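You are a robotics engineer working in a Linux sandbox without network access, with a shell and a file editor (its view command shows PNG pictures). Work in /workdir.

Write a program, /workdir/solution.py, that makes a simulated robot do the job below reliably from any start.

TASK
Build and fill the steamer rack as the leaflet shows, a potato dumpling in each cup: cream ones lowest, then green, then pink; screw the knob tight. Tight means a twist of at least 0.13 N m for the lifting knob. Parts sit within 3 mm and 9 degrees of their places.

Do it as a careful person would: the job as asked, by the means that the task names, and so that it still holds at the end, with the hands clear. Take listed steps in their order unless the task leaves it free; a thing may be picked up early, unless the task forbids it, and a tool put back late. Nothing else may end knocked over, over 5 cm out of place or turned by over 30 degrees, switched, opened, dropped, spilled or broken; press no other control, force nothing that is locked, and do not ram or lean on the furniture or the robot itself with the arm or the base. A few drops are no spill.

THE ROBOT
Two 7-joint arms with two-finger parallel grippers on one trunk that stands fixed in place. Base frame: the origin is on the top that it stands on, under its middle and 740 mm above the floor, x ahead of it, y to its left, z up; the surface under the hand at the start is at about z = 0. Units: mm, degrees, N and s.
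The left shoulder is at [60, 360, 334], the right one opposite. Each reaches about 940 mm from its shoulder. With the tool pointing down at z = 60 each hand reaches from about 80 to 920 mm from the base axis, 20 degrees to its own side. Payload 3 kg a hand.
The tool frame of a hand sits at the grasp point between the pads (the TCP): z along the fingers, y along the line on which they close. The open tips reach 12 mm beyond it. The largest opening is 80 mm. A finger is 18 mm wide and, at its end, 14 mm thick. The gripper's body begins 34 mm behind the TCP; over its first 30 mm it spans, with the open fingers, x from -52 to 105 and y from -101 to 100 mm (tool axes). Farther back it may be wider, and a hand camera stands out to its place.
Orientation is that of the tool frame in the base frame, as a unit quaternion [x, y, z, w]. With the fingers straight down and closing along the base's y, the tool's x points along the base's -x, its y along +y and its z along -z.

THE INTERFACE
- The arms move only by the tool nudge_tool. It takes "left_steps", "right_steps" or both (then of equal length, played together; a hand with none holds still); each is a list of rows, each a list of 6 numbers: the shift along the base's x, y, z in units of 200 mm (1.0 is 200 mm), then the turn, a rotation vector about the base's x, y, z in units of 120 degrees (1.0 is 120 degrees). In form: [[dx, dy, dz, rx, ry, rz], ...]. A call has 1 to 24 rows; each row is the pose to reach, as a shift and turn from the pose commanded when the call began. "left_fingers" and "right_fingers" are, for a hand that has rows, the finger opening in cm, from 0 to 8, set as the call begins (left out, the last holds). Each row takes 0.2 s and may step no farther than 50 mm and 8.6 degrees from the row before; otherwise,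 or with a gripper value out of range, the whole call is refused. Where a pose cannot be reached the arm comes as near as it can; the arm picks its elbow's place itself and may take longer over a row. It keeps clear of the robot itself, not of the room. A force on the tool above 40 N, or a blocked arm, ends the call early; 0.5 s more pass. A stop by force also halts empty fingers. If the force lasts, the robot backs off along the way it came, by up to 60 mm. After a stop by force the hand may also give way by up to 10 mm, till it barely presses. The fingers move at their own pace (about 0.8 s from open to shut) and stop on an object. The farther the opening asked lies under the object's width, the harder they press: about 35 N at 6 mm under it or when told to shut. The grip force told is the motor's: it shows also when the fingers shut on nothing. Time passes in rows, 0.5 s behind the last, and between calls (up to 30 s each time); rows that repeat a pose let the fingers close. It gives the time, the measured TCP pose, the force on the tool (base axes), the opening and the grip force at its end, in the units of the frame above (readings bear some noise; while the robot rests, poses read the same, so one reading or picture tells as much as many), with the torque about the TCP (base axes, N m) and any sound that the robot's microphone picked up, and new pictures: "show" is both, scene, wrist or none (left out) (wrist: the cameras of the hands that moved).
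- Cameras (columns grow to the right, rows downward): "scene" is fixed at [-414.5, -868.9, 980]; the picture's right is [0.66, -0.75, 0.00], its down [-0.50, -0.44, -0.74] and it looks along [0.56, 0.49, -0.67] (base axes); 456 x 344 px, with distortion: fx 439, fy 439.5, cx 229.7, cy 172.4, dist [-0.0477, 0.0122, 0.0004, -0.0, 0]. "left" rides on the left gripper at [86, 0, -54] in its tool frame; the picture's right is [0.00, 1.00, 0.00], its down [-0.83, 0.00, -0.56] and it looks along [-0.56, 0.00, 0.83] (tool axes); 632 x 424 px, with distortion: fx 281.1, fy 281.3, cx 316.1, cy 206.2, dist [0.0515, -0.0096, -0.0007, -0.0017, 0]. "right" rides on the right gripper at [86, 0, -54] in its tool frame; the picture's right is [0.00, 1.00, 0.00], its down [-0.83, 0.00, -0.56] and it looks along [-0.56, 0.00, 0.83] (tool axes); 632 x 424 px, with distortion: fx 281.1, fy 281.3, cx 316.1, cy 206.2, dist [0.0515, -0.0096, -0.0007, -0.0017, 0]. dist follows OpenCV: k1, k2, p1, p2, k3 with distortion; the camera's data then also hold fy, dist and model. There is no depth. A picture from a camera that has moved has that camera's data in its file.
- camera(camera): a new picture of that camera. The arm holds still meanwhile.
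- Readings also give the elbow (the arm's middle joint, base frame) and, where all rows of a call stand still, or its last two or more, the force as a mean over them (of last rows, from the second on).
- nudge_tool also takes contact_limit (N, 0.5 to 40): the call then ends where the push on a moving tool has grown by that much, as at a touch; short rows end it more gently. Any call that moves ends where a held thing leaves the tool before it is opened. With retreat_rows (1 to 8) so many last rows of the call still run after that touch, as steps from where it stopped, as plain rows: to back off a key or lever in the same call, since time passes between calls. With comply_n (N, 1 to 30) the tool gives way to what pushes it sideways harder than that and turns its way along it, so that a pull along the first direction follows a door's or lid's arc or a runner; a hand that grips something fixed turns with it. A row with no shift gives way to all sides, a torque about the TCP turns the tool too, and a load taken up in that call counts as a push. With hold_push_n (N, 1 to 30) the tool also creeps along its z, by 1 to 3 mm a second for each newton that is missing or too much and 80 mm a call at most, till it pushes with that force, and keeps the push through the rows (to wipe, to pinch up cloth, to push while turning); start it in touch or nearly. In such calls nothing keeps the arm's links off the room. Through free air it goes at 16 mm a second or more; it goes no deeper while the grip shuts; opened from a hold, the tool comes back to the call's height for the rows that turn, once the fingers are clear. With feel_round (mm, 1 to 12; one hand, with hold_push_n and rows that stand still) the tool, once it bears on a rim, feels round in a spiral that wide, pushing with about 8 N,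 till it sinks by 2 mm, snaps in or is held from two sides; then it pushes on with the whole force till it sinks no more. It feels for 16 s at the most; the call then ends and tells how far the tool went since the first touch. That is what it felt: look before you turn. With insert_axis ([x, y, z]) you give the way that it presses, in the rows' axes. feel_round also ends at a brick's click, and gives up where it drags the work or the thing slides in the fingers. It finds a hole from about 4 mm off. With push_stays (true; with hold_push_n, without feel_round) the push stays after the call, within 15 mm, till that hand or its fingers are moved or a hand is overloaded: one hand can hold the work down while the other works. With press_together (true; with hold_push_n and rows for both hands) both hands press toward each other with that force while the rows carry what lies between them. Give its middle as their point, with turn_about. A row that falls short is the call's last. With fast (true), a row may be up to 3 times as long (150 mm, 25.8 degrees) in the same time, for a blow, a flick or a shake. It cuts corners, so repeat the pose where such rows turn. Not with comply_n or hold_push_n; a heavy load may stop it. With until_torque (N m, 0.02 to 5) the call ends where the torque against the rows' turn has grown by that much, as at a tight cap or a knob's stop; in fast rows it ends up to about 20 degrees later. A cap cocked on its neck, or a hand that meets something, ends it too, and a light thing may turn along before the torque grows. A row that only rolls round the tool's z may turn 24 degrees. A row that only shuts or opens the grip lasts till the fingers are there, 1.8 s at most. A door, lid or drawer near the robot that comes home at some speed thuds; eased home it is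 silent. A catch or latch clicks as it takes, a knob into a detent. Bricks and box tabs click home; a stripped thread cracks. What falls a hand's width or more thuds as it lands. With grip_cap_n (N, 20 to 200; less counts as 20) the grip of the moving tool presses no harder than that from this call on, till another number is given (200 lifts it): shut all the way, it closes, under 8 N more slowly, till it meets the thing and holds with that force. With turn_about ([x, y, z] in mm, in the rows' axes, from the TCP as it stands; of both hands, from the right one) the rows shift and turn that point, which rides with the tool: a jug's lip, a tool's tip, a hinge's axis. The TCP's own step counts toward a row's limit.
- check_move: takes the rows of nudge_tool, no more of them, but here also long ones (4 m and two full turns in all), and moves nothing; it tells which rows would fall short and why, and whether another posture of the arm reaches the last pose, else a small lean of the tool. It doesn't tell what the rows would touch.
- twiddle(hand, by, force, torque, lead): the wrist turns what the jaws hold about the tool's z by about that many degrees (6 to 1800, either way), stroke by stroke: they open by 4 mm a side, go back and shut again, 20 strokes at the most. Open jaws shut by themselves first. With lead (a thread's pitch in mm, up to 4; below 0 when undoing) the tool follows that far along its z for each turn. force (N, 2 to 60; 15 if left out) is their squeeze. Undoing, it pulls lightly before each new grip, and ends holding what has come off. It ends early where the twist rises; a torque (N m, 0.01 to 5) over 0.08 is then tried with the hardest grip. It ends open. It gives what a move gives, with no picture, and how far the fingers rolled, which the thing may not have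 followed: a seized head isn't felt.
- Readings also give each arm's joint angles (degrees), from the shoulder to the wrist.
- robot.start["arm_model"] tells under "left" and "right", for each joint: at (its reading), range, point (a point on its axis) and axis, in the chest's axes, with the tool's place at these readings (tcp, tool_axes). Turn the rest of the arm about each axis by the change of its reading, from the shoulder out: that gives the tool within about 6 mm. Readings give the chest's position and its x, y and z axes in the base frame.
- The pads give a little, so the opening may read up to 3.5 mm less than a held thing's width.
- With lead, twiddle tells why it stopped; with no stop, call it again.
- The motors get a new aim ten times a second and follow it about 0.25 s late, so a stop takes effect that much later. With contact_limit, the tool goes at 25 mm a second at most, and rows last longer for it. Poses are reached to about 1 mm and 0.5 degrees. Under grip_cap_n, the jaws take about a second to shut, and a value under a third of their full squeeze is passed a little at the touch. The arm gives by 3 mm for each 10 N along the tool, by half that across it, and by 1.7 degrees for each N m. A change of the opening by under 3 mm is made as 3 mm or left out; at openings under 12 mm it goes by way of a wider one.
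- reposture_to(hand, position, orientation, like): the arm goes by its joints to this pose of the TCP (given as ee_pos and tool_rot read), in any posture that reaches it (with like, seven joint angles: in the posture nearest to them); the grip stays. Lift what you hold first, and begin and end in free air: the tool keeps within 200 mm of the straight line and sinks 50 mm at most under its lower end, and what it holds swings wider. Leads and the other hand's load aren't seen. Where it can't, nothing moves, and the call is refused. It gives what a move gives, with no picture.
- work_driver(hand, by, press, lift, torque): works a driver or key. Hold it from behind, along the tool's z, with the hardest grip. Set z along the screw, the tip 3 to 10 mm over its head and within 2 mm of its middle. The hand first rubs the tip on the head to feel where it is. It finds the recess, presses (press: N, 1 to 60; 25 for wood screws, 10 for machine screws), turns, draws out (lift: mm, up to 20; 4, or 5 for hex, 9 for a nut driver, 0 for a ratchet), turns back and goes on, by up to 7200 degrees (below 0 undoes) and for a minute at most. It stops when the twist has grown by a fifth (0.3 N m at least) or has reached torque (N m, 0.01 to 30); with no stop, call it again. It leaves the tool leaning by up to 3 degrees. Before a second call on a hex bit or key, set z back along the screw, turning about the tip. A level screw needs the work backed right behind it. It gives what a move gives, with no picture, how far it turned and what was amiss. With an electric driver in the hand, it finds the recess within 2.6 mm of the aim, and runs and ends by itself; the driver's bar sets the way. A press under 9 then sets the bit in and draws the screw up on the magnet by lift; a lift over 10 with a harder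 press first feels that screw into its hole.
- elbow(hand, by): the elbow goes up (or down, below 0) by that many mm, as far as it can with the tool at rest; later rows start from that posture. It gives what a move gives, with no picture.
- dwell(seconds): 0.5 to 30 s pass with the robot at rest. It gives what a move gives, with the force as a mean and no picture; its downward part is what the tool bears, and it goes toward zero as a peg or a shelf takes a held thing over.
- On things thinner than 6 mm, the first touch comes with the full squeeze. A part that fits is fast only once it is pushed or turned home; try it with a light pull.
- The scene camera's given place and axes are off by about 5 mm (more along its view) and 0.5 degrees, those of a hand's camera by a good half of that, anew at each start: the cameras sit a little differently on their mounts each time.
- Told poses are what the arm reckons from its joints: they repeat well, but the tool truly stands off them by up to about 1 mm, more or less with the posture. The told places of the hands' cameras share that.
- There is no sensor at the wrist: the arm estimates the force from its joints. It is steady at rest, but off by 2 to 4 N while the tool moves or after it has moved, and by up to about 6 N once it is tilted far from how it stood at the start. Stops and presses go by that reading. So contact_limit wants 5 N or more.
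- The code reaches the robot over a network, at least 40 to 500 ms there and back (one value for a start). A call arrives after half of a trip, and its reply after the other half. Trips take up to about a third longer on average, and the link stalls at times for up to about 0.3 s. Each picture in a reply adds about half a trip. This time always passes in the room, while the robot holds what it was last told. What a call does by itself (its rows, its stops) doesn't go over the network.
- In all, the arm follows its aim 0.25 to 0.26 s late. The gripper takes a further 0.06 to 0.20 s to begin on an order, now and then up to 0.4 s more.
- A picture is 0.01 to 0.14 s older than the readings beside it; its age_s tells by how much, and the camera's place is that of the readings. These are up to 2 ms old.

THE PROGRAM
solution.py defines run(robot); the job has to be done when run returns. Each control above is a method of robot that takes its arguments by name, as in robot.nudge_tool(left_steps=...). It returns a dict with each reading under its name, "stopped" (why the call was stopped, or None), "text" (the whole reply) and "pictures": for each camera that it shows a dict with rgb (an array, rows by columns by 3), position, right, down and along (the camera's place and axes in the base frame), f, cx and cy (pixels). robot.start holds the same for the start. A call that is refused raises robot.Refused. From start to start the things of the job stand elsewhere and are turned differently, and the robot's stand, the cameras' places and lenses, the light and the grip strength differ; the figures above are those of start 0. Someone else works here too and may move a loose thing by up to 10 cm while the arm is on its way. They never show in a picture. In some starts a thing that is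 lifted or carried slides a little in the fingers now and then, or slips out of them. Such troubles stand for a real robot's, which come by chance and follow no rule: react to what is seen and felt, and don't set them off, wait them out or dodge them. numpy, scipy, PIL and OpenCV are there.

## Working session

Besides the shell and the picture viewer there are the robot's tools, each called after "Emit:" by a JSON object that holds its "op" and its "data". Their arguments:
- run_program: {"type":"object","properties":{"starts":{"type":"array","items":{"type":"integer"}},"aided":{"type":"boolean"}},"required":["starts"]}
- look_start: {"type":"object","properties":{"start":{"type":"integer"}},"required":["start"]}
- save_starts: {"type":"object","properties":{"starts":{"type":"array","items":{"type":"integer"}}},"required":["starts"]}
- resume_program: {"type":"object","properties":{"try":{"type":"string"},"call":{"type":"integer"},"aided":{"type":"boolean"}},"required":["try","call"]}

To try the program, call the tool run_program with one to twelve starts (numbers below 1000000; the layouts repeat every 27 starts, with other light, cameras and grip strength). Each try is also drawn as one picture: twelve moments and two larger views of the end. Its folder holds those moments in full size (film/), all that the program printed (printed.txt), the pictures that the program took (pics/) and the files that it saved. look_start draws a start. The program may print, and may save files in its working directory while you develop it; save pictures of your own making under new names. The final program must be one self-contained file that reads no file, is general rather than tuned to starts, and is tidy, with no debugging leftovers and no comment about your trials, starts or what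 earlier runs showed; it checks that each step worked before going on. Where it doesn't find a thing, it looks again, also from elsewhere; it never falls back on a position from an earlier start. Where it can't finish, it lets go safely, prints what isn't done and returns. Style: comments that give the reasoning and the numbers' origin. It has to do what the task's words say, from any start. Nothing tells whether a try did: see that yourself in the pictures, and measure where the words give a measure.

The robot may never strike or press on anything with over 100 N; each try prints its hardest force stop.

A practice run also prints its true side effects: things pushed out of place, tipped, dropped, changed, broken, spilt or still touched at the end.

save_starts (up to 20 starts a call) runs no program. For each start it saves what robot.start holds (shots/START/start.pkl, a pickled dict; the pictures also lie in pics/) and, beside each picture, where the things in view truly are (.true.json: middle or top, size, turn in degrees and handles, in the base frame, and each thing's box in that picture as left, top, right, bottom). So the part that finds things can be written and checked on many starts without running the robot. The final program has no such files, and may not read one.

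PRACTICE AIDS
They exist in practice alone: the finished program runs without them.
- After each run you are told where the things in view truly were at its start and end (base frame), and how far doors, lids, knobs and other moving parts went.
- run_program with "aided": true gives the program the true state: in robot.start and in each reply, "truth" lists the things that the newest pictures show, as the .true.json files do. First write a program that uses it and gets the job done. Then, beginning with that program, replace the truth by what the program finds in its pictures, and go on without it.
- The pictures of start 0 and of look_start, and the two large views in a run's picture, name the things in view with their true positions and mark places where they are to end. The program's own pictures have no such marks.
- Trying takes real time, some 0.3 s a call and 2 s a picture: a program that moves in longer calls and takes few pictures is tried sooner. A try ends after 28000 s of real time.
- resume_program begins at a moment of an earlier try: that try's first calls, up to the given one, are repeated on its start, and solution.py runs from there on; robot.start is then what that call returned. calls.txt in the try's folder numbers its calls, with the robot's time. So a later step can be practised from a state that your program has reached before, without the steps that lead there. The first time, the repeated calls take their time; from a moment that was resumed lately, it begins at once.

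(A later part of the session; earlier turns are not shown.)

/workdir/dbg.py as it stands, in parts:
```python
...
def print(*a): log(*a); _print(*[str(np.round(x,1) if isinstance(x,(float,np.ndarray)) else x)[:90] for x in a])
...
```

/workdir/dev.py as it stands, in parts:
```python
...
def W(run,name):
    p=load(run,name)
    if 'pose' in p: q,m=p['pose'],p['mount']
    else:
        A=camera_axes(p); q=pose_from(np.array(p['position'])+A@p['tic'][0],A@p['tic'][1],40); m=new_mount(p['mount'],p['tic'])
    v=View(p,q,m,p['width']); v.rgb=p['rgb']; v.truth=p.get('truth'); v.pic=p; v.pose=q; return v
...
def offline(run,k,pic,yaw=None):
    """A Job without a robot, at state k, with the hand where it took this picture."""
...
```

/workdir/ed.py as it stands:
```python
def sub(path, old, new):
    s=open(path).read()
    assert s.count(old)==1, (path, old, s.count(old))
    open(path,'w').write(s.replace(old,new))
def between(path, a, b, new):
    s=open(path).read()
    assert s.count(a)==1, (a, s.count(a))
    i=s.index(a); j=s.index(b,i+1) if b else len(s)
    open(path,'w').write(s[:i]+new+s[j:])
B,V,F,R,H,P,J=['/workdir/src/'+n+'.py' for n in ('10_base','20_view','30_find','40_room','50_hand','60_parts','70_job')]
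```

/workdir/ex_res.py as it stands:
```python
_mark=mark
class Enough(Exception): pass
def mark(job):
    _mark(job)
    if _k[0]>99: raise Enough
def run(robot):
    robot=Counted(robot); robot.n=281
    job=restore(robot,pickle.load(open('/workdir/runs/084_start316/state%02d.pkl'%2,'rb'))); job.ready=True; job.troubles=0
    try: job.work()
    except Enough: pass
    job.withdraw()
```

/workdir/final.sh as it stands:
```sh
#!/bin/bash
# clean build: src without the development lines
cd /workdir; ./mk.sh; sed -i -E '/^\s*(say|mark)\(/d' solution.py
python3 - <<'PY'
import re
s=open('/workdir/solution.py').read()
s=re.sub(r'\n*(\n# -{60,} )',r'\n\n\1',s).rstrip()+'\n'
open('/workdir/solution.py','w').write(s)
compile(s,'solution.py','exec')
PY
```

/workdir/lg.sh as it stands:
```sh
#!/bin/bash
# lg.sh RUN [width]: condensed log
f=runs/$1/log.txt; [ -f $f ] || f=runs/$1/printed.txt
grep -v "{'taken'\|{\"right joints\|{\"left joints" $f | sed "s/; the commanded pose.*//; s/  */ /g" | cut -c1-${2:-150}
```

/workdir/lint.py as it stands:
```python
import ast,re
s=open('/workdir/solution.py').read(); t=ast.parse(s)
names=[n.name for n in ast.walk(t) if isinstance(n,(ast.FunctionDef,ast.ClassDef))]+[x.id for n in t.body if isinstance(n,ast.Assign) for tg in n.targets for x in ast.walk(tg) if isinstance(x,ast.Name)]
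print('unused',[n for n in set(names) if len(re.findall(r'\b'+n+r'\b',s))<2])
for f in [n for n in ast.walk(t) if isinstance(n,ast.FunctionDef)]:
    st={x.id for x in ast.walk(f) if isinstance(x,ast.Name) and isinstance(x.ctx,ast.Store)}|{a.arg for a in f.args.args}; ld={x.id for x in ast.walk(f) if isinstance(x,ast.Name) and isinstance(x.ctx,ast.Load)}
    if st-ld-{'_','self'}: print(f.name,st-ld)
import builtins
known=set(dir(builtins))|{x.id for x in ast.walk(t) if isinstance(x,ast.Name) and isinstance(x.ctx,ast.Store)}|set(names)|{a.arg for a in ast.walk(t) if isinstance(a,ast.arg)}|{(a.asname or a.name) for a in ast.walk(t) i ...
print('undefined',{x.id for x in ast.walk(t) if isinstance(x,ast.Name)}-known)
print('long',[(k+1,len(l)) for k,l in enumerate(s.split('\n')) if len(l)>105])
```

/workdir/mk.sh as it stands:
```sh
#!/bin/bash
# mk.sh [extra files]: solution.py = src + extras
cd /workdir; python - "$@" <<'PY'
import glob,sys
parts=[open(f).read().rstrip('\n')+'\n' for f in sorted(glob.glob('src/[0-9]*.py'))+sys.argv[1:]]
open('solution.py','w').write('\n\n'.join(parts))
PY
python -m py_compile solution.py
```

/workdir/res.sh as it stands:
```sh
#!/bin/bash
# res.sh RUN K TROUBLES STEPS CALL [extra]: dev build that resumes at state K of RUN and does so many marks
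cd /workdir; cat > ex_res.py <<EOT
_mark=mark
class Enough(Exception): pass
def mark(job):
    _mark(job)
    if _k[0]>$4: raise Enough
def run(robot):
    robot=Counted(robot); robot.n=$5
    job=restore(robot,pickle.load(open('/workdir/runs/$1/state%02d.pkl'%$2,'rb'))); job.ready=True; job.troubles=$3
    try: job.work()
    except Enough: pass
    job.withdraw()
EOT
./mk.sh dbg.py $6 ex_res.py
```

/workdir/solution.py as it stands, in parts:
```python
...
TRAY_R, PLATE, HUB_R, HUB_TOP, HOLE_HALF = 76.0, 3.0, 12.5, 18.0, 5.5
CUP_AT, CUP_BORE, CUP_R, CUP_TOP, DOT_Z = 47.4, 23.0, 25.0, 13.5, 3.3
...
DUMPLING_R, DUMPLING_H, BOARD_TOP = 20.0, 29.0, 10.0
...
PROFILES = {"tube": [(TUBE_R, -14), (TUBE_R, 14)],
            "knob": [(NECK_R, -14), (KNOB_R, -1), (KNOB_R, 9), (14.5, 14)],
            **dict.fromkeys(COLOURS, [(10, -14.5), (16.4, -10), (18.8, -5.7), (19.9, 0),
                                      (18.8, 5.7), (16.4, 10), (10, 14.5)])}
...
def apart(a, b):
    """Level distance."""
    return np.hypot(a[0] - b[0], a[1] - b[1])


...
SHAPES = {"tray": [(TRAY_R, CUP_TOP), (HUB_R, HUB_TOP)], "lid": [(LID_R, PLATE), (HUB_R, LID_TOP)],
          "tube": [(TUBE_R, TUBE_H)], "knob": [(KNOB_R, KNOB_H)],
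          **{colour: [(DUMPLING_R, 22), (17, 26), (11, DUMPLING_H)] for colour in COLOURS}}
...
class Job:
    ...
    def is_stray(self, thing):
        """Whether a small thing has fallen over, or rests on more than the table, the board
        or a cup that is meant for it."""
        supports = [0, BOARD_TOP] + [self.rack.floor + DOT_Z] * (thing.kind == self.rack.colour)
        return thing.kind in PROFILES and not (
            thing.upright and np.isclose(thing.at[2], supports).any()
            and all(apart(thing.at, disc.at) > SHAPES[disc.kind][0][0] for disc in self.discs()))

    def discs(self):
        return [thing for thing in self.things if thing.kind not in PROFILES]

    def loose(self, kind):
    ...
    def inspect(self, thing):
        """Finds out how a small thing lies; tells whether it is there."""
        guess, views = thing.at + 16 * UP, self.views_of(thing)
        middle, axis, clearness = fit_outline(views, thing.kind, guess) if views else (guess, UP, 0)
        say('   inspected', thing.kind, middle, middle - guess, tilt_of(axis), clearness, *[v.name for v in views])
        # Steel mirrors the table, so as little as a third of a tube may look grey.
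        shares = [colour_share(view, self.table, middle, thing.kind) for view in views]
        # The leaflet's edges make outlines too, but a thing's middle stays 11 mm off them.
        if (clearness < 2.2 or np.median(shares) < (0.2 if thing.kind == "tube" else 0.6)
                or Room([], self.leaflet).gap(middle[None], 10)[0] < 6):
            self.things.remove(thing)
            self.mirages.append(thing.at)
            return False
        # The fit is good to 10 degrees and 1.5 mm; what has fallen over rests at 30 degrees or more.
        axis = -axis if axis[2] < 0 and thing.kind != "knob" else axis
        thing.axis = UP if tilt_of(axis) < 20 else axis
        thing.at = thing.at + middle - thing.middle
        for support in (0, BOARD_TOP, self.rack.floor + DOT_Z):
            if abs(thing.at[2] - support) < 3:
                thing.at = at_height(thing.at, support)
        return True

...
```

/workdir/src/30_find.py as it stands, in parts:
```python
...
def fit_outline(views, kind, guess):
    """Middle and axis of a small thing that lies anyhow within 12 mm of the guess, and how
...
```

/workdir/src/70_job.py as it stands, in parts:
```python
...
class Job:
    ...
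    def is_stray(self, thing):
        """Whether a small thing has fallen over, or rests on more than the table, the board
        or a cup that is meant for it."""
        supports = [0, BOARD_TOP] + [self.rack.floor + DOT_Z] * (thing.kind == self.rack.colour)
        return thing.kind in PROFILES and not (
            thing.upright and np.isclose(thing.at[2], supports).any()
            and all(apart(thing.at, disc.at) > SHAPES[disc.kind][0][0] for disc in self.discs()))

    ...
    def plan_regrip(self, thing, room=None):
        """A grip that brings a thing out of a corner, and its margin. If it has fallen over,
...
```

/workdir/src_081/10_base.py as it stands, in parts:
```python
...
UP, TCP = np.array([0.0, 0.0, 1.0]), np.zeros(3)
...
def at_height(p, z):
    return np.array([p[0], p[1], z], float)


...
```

```bash
cd /workdir && cat > t119.py <<'EOF'
from dev import *
job=offline('087_start316',4,'038')
views=[W('087_start316',n) for n in ('039','040','041')]
t=[t for t in job.things if t.kind=='tube' and t.axis is None][0]; g=t.at+16*UP; print(g)
for k in range(3):
    m,a,c=fit_outline(views,'tube',g); print(m,a,c); g=at_height(m,16)
t.axis=a if a[2]>0 else -a; t.at=t.at+m-t.middle; print(t.at, job.is_stray(t), job.plan_regrip(t))
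print([(x['centre'],x['tilt'],x['yaw']) for x in views[0].truth if 'tube' in x['name']])
EOF
python3 t119.py; grep -h "inspected" runs/07[0-8]_*/log.txt runs/06*/log.txt | python3 -c "
import sys,re,numpy as np
n=0;far=[]
for l in sys.stdin:
    b=re.findall(r'\[([^\]]*)\]',l)
    if len(b)<2: continue
    d=np.array(b[1].split(),float); n+=1
    if abs(d).max()>11: far.append(re.sub(' +',' ',l.strip())[10:95])
print(n,len(far)); print('\n'.join(far[:25]))"
```

```text
[301.85 -63.49  16.  ]
[287.36 -50.84   4.03] [ 0.61 -0.42  0.67] 3.2144809573621425
[280.95 -49.42  13.72] [ 0.89 -0.46  0.  ] 2.9492213734576853
[281.13 -49.37  14.08] [ 0.89 -0.46  0.  ] 2.9425327431710175
[281.13 -49.37   2.77] True (array([281.76, -48.15,  32.06,  62.78, -40.  ,   0.  ]), np.float64(3.5833772523152945))
[([282.0, -50.0, 14.0], 90, 63.0), ([179.0, -214.0, 14.0], 0, -60.0)]
374 4
knob [ 542.87 -325.1 26.54] [12.87 10.9 10.54] 90.0 2.17 010 011 012
knob [ 445.76 -204.8 25.11] [-12.24 11.2 9.11] 180.0 2.95 010 011 012
knob [ 531.76 -390.6 18.48] [ 3.04 11.08 2.48] 180.0 1.95 020 021 022
knob [ 513.07 -418.64 41.32] [-8.93 23.36 25.32] 90.0 3.25 074 075 076
```

```bash
cd /workdir && cat > e19.py <<'EOF'
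from ed import *
sub(J,'''if views else (guess, UP, 0)
''','''if views else (guess, UP, 0)
        if abs(middle - guess).max() > 11:
            # It has ended at the edge of its search, so the thing may lie beyond.
            middle, axis, clearness = fit_outline(views, thing.kind, at_height(middle, guess[2]))
''')
EOF
python3 e19.py; cat > ex_stop.py <<'EOF'
_mark2=mark
def mark(job):
    _mark2(job)
    if job.rack.parts: raise Enough
EOF
./res.sh 087_start316 4 3 8 364; cat ex_stop.py >> solution.py
```

```text
(no output)
```

Emit:
{"op": "resume_program", "data": {"try": "087_start316", "call": 364, "aided": true}}

```text
start 316: the program ran to its end; ended at 998 s after 176 calls; force stops 0; side effects: none; picture: runs/088_start316/film.png
truly, at the start (base frame, mm): steamer foot middle [373.0, -229.0, 94.0], turned -84.0 degrees; plain dumpling middle [250.0, -615.0, 25.0], turned -70.0 degrees; plain dumpling middle [385.0, -566.0, 25.0], turned -70.0 degrees; plain dumpling middle [318.0, -591.0, 25.0], turned -70.0 degrees; plain dumpling middle [203.0, -488.0, 25.0], turned -70.0 degrees; steamer tray middle [246.0, -15.0, 9.0], turned -88.0 degrees; spacer tube middle [242.0, -142.0, 14.0], turned -100.0 degrees; spinach dumpling middle [362.0, -502.0, 25.0], turned -70.0 degrees; spinach dumpling middle [315.0, -374.0, 25.0], turned -70.0 degrees; spinach dumpling middle [227.0, -552.0, 25.0], turned -70.0 degrees; spinach dumpling middle [294.0, -527.0, 25.0], turned -70.0 degrees; steamer tray middle [458.0, -12.0, 9.0], turned -102.0 degrees; spacer tube middle [179.0, -214.0, 14.0], turned -60.0 degrees; beet dumpling middle [271.0, -463.0, 25.0], turned -70.0 degrees; beet dumpling middle [338.0, -438.0, 25.0], turned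 -70.0 degrees; beet dumpling middle [180.0, -424.0, 25.0], turned -70.0 degrees
truly, at the end (base frame, mm): steamer foot middle [396.0, -219.0, 94.0], turned -67.0 degrees; plain dumpling middle [250.0, -615.0, 25.0], turned -70.0 degrees; plain dumpling middle [385.0, -566.0, 25.0], turned -70.0 degrees; plain dumpling middle [318.0, -591.0, 25.0], turned -70.0 degrees; plain dumpling middle [203.0, -488.0, 25.0], turned -70.0 degrees; steamer tray middle [246.0, -15.0, 9.0], turned -88.0 degrees; spacer tube middle [282.0, -50.0, 14.0], turned 63.0 degrees; spinach dumpling middle [362.0, -502.0, 25.0], turned -70.0 degrees; spinach dumpling middle [315.0, -374.0, 25.0], turned -70.0 degrees; spinach dumpling middle [227.0, -552.0, 25.0], turned -70.0 degrees; spinach dumpling middle [294.0, -527.0, 25.0], turned -70.0 degrees; steamer tray middle [396.0, -219.0, 33.0], turned 113.0 degrees; spacer tube middle [179.0, -214.0, 14.0], turned -60.0 degrees; beet dumpling middle [271.0, -463.0, 25.0], turned -70.0 degrees; beet dumpling middle [338.0, -438.0, 25.0], turned -70.0 degrees; beet dumpling middle [180.0, -424.0, 25.0], turned -70.0 degrees
Looking again: the tube is not where it seemed to be
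```

```bash
cd /workdir && ./lg.sh $(ls runs | tail -1) 170 | grep -v "in hand\|rings" | head -70
```

```text
 post [-0.1 0.1 0. ] -0.08
 seated
 lumps tube 0.8 0.91 [144. 420. 0.] 0.7 [364. 70. 0.]
 lumps knob 0.8 1.0 [364. 70. 0.]
 lumps tube 0.8 0.91 [144. 420. 0.]
 lumps knob 0.8 1.0 [366. 74. 0.]
# 0 tray call 399 pic 11 t 718.0 cpu 18
 inspected tube [117.17 435.89 27.05] [-26.83 15.89 11.05] 58.15 3.5 012 013 014
Looking again: the tube is not where it seemed to be
# 1 tray call 408 pic 14 t 737.5 cpu 27
 post [-0.2 0.1 0. ] 0.35
 seated
 lumps tube 0.8 0.79 [ 610. -532. 0.]
 lumps knob 0.8 1.0 [362. 74. 0.]
 lumps tube 0.8 0.74 [ 612. -532. 0.]
 lumps knob 0.8 1.0 [364. 72. 0.]
 lumps tube 0.8 0.74 [ 612. -532. 0.]
 lumps knob 0.8 1.0 [368. 70. 0.]
 lumps tube 0.8 0.7 [366. 72. 0.]
 lumps knob 0.8 1.0 [366. 72. 0.]
 cup dots [17 17 17 17]
 cup dots [17 17 17 17]
 cup dots [17 17 17 7]
# 2 tray call 472 pic 34 t 873.9 cpu 76
 inspected knob [363.74 74.9 13.35] [-2.26 2.9 -2.65] 0.0 3.12 035 036 037
 inspected tube [281.21 -49.99 14.49] [ 0.7 -2.01 -4.51] 87.27 2.83 038 039 040
 post [0.1 0. 0. ] -0.16
 seen tray [458.39 -11.96 -0.16] [-1.83 3.61 -0.16] -12.62
 seen tray [457.84 -11.75 0.09] [-0.55 0.21 0.09] -12.54
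 grip [454.91 -11.1 22. 167.46 -45. 0. ] [-0.11 -0.4 -0.4 ] 24.2 32.0
 lowest [ 398.15 -216.93 96.68 22.33 -45.2 0.15] 51
 stud [array([ 0.65, -0.78, 189. ]), array([ 0.63, -0.77, 189. ])] [ -0.04 -0.12 176.31]
 wiggled [ -0.62 0.07 168.52] [-1.8 -0.4 -1.2]
 lowered [ 0.43 -0.23 75.73] [-3.9 0.5 -1.5]
 seated [0.42 0.34 0.14] -0.22 0.13
# 3 tube call 538 pic 50 t 994.2 cpu 88
```

```bash
cd /workdir && cat > e20.py <<'EOF'
from ed import *
sub(J,'''        return thing.kind in PROFILES and not (
            thing.upright and np.isclose(thing.at[2], supports).any()
            and all(apart(thing.at, disc.at) > SHAPES[disc.kind][0][0] for disc in self.discs()))

    def discs(self):
        return [thing for thing in self.things if thing.kind not in PROFILES]
''','''        rests = thing.upright and np.isclose(thing.at[2], supports).any()
        return thing.kind in PROFILES and (not rests or self.on_disc(thing))

    def discs(self):
        """The loose trays and the lid."""
        return [thing for thing in self.things if thing.kind not in PROFILES]

    def on_disc(self, thing):
        return any(apart(thing.at, disc.at) < SHAPES[disc.kind][0][0] for disc in self.discs())
''')
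sub(J,'''        for support in (0, BOARD_TOP, self.rack.floor + DOT_Z):''','''        for support in (PLATE * self.on_disc(thing), BOARD_TOP, self.rack.floor + DOT_Z):''')
EOF
python3 e20.py; ./res.sh 088_start316 2 0 8 472; cat ex_stop.py >> solution.py
```

```text
(no output)
```

Emit:
{"op": "resume_program", "data": {"try": "088_start316", "call": 472, "aided": true}}

```text
start 316: the program ran to its end; ended at 1177 s after 155 calls; force stops 0; side effects: none; picture: runs/089_start316/film.png
truly, at the start (base frame, mm): steamer foot middle [373.0, -229.0, 94.0], turned -84.0 degrees; plain dumpling middle [250.0, -615.0, 25.0], turned -70.0 degrees; plain dumpling middle [385.0, -566.0, 25.0], turned -70.0 degrees; plain dumpling middle [318.0, -591.0, 25.0], turned -70.0 degrees; plain dumpling middle [203.0, -488.0, 25.0], turned -70.0 degrees; steamer tray middle [246.0, -15.0, 9.0], turned -88.0 degrees; spacer tube middle [242.0, -142.0, 14.0], turned -100.0 degrees; spinach dumpling middle [362.0, -502.0, 25.0], turned -70.0 degrees; spinach dumpling middle [315.0, -374.0, 25.0], turned -70.0 degrees; spinach dumpling middle [227.0, -552.0, 25.0], turned -70.0 degrees; spinach dumpling middle [294.0, -527.0, 25.0], turned -70.0 degrees; steamer tray middle [458.0, -12.0, 9.0], turned -102.0 degrees; spacer tube middle [179.0, -214.0, 14.0], turned -60.0 degrees; beet dumpling middle [271.0, -463.0, 25.0], turned -70.0 degrees; beet dumpling middle [338.0, -438.0, 25.0], turned -70.0 degrees; beet dumpling middle [180.0, -424.0, 25.0], turned -70.0 degrees
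truly, at the end (base frame, mm): steamer foot middle [396.0, -219.0, 94.0], turned -67.0 degrees; plain dumpling middle [250.0, -615.0, 25.0], turned -70.0 degrees; plain dumpling middle [385.0, -566.0, 25.0], turned -70.0 degrees; plain dumpling middle [318.0, -591.0, 25.0], turned -70.0 degrees; plain dumpling middle [203.0, -488.0, 25.0], turned -70.0 degrees; steamer tray middle [246.0, -15.0, 9.0], turned -88.0 degrees; spacer tube middle [466.0, -369.0, 14.0], turned 34.0 degrees; spinach dumpling middle [362.0, -502.0, 25.0], turned -70.0 degrees; spinach dumpling middle [315.0, -374.0, 25.0], turned -70.0 degrees; spinach dumpling middle [227.0, -552.0, 25.0], turned -70.0 degrees; spinach dumpling middle [294.0, -527.0, 25.0], turned -70.0 degrees; steamer tray middle [396.0, -218.0, 33.0], turned 113.0 degrees; spacer tube middle [179.0, -214.0, 14.0], turned -60.0 degrees; beet dumpling middle [271.0, -463.0, 25.0], turned -70.0 degrees; beet dumpling middle [338.0, -438.0, 25.0], turned -70.0 degrees; beet dumpling middle [180.0, -424.0, 25.0], turned -70.0 degrees
```

```bash
cd /workdir && ./lg.sh $(ls runs | tail -1) 170 | grep -v "in hand\|rings" | head -70
```

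```text
# 0 tray call 474 pic 0 t 875.5 cpu 0
 inspected knob [363.91 74.68 13.33] [-2.09 2.68 -2.67] 0.0 3.1 001 002 003
 inspected tube [281.05 -49.9 14.38] [ 0.53 -1.92 -4.62] 87.26 2.89 004 005 006
 inspected tube [281.88 -50.42 14.78] [ 0.83 -0.52 -4.22] 93.93 2.91 007 008 009
 regrip tube [281.88 -50.42 3. ] [ 0.88 -0.47 0.07] [281.59 -50.96 32.86 61.58 -25. 0. ] 4.68
 grip [281.59 -50.96 32.86 61.58 -25. 0. ] [-0.09 0.46 0.24] 27.4 32.1
 aside [ 470. -360. 0.] 72.93 [ 470.28 -357.58 29.86 -90. -18. 0. ] 10.15
# 1 tray call 527 pic 9 t 987.3 cpu 15
 inspected tube [ 471.88 -360.93 10.49] [ 1.69 -1.61 -5.51] 96.45 3.38 010 011 012
 inspected tube [ 470.57 -360.86 10.54] [-1.31 0.07 -5.46] 89.77 3.32 013 014 015
 regrip tube [ 470.57 -360.86 0. ] [-1. -0.04 0. ] [ 470. -360.88 17.66 182.34 20. 0. ] 6.0
 grip [ 470. -360.88 17.66 182.34 20. 0. ] [-0.3 0.28 0.24] 22.1 31.5
 aside [ 470. -360. 0.] 72.93 [ 468.04 -366.24 18.05 -105. -52. 0. ] 8.57
# 2 tray call 567 pic 15 t 1075.2 cpu 26
 inspected tube [ 466.2 -368.32 13.18] [-3.96 -8.56 -2.82] 0.37 5.14 016 017 018
 post [0. 0.1 0. ] 0.06
 seen tray [458.64 -11.99 -0.16] [-1.59 3.59 -0.16] -12.54
 seen tray [457.57 -11.69 -0.09] [-1.06 0.3 -0.09] -12.47
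 grip [454.64 -11.04 22. 167.53 -45. 0. ] [-0.04 -0.66 -0.6 ] 24.2 32.0
 lowest [ 398.08 -216.8 96.5 22.57 -45.33 -0.15] 51
 stud [array([ 0.71, -0.94, 189. ]), array([ 0.7 , -0.93, 189. ])] [ -0.38 -0.86 177.34]
 wiggled [ -0.37 -0.18 168.19] [-0.3 -0.2 -0.2]
 lowered [-0.37 0.54 74.69] [-2.8 -0.4 -0.2]
 seated [-0.37 0.79 0.05] -0.13 0.09
# 3 tube call 625 pic 28 t 1173.6 cpu 36
```

```bash
cd /workdir && ./final.sh; python3 lint.py | head -30; wc solution.py; md5sum solution.py final_081.py; diff <(cat final_081.py) solution.py | head -300
```

```text
unused []
undefined set()
long []
  2576  16218 129107 solution.py
13cce3ea5ab7033e9ffacf5805bd0fd8  solution.py
24039e8b2732f1ee975a23737dadd28d  final_081.py
686a687,706
> def find_black_patch(view, middle, radius):
>     """Where the knob lies on a steel disc that is seen from straight above, or None.
>     It is darker than the disc's shaded side by 0.75; a cup's shadow by 0.25."""
>     grey, points = view.flat(view.grey, middle + 20 * UP, radius, 2.0)
>     out = np.linalg.norm((points - middle)[..., :2], axis=2)
>     grey[(out < HUB_R) | (out > radius - 5)] = np.nan
>     shade, shown = ring_mean(grey, 0, 5)
>     depth = np.where(shown > 0.6, np.nanpercentile(grey, 25) - shade, 0)
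>     return points[depth > 0.8 * depth.max()].mean(0) if depth.max() > 0.4 else None
> 
> 
> def find_covered_cup(view, middle):
>     """The middle of a cup of this tray in which something hides the perforations, or None."""
>     tray = fit_tray(view, middle, np.eye(3))
>     if tray is None:
>         return None
>     counts = np.bincount(cKDTree(CUPS).query(tray.model)[1], minlength=4)
>     return tray.origin + tray.axes @ CUPS[counts.argmin()] if counts.min() < 12 else None
> 
> 
1514c1534,1542
<         return thing.kind in PROFILES and not (thing.upright and np.isclose(thing.at[2], supports).any())
---
>         rests = thing.upright and np.isclose(thing.at[2], supports).any()
>         return thing.kind in PROFILES and (not rests or self.on_disc(thing))
> 
>     def discs(self):
>         """The loose trays and the lid."""
>         return [thing for thing in self.things if thing.kind not in PROFILES]
> 
>     def on_disc(self, thing):
>         return any(apart(thing.at, disc.at) < SHAPES[disc.kind][0][0] for disc in self.discs())
1556a1585
>         self.search_discs()
1559a1589,1608
>     def search_discs(self):
>         """What has fallen onto a loose tray or the lid shows only from close above."""
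>         for disc in self.discs():
>             missing = [kind for kind in ("knob", "tube", *COLOURS) if self.unseen(kind) > 0]
>             looks = poses_for(disc.at + 230 * UP, self.hand.in_sight(0), YAWS, -34)
>             look, margin = best_of(looks, self.room(), HAND_BODY, 0)
>             if not missing or margin < 2:
>                 continue
>             try:
>                 self.travel(look)
>             except NoWay:
>                 continue
>             view = self.hand.look()
>             for kind in missing:
>                 at = (find_black_patch(view, disc.at, SHAPES[disc.kind][0][0]) if kind == "knob"
>                       else find_covered_cup(view, disc.at))
>                 if (at is not None and self.doubt(at) < 2
>                         and all(apart(at, thing.at) > 20 for thing in self.things)):
>                     self.things.append(Thing(kind, at_height(at, PLATE), axis=None))
> 
1649a1699,1701
>         if abs(middle - guess).max() > 11:
>             # It has ended at the edge of its search, so the thing may lie beyond.
>             middle, axis, clearness = fit_outline(views, thing.kind, at_height(middle, guess[2]))
1652c1704,1706
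<         if clearness < 2.2 or np.median(shares) < (0.2 if thing.kind == "tube" else 0.6):
---
>         # The leaflet's edges make outlines too, but a thing's middle stays 11 mm off them.
>         if (clearness < 2.2 or np.median(shares) < (0.2 if thing.kind == "tube" else 0.6)
>                 or Room([], self.leaflet).gap(middle[None], 10)[0] < 6):
1660c1714
<         for support in (0, BOARD_TOP, self.rack.floor + DOT_Z):
---
>         for support in (PLATE * self.on_disc(thing), BOARD_TOP, self.rack.floor + DOT_Z):
```

```bash
cd /workdir && cp solution.py final_090.py && cp -r src src_090 && grep -n -i -E "debug|say\(|mark\(|pickle|open\(|truth|trial|start [0-9]|TODO|earlier run" solution.py | head -20; sed -n 1,60p solution.py
```

```text
"""Builds and fills the dumpling steamer as its leaflet shows.

The leaflet's order: foot; three times a tray, then a spacer tube and four dumplings
(cream, green, pink); lid; knob. The right arm does the work and finds everything
with its hand camera, which it first calibrates on the perforations of a tray.
The post is taller than the fingers are long, so the hand leans away from it and
lowers each part to or near its seat. Each step is checked in a picture. When one
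has not worked, the program looks at everything anew, stands up what has fallen
over, and goes on from what the rack then shows.

Units are mm, degrees and N. A pose is [x, y, z, yaw, pitch, roll] of the TCP. With
all angles 0 the fingers point down and the camera is on the side of -x; with a
negative pitch the hand leans away from the camera's side, which puts the camera on top.
"""
from itertools import combinations, islice, permutations, product

import cv2
import numpy as np
from scipy.optimize import least_squares, minimize
from scipy.spatial import cKDTree
from scipy.spatial.transform import Rotation

# The parts, as measured in calibrated close-up pictures.
FOOT_R, FOOT_RIM, COLLAR_TOP = 68.0, 11.0, 24.0
POST_HALF, POST_SHOULDER, POST_TOP, STUD_FACE_R = 5.0, 174.0, 189.0, 2.0
TRAY_R, PLATE, HUB_R, HUB_TOP, HOLE_HALF = 76.0, 3.0, 12.5, 18.0, 5.5
CUP_AT, CUP_BORE, CUP_R, CUP_TOP, DOT_Z = 47.4, 23.0, 25.0, 13.5, 3.3
TUBE_R, TUBE_BORE, TUBE_H = 11.25, 7.5, 28.0
LID_R, LID_TOP = 60.0, 12.0
KNOB_R, KNOB_H, NECK_R, KNOB_SEAT, THREAD_PITCH = 17.5, 28.0, 10.0, 175.6, 1.0
DUMPLING_R, DUMPLING_H, BOARD_TOP = 20.0, 29.0, 10.0
STOREY = HUB_TOP + TUBE_H
LID_RIM = COLLAR_TOP + 3 * STOREY + PLATE
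COLOURS = ("cream", "green", "pink")
# The small things, which roll and tip over when they fall: their convex outlines and their
# holes, as radius and height from the middle. A dumpling is much the same either way up.
PROFILES = {"tube": [(TUBE_R, -14), (TUBE_R, 14)],
            "knob": [(NECK_R, -14), (KNOB_R, -1), (KNOB_R, 9), (14.5, 14)],
            **dict.fromkeys(COLOURS, [(10, -14.5), (16.4, -10), (18.8, -5.7), (19.9, 0),
                                      (18.8, 5.7), (16.4, 10), (10, 14.5)])}
HOLES = {"tube": [(TUBE_BORE, -14), (TUBE_BORE, 14)], "knob": [(3.2, -14)]}
# The tilts in which the knob can rest: on its neck, on neck and head, on its side, on its top.
KNOB_RESTS = (0, 58, 90, 180)
# The table ends at x = 830, and the partition behind it stands at 850, give or take 4.
BACK_WALL = 846.0
STACK = ["tray", "tube"] * 3 + ["lid", "knob"]

UP, TCP = np.array([0.0, 0.0, 1.0]), np.zeros(3)
FINGERS_DOWN = np.diag([-1.0, 1.0, -1.0])


class Trouble(Exception):
    """A step did not work out; the caller looks again and has another go."""


class NoWay(Trouble):
    """The arm finds no way to a pose, and has not set out."""


def heading(angle):
```

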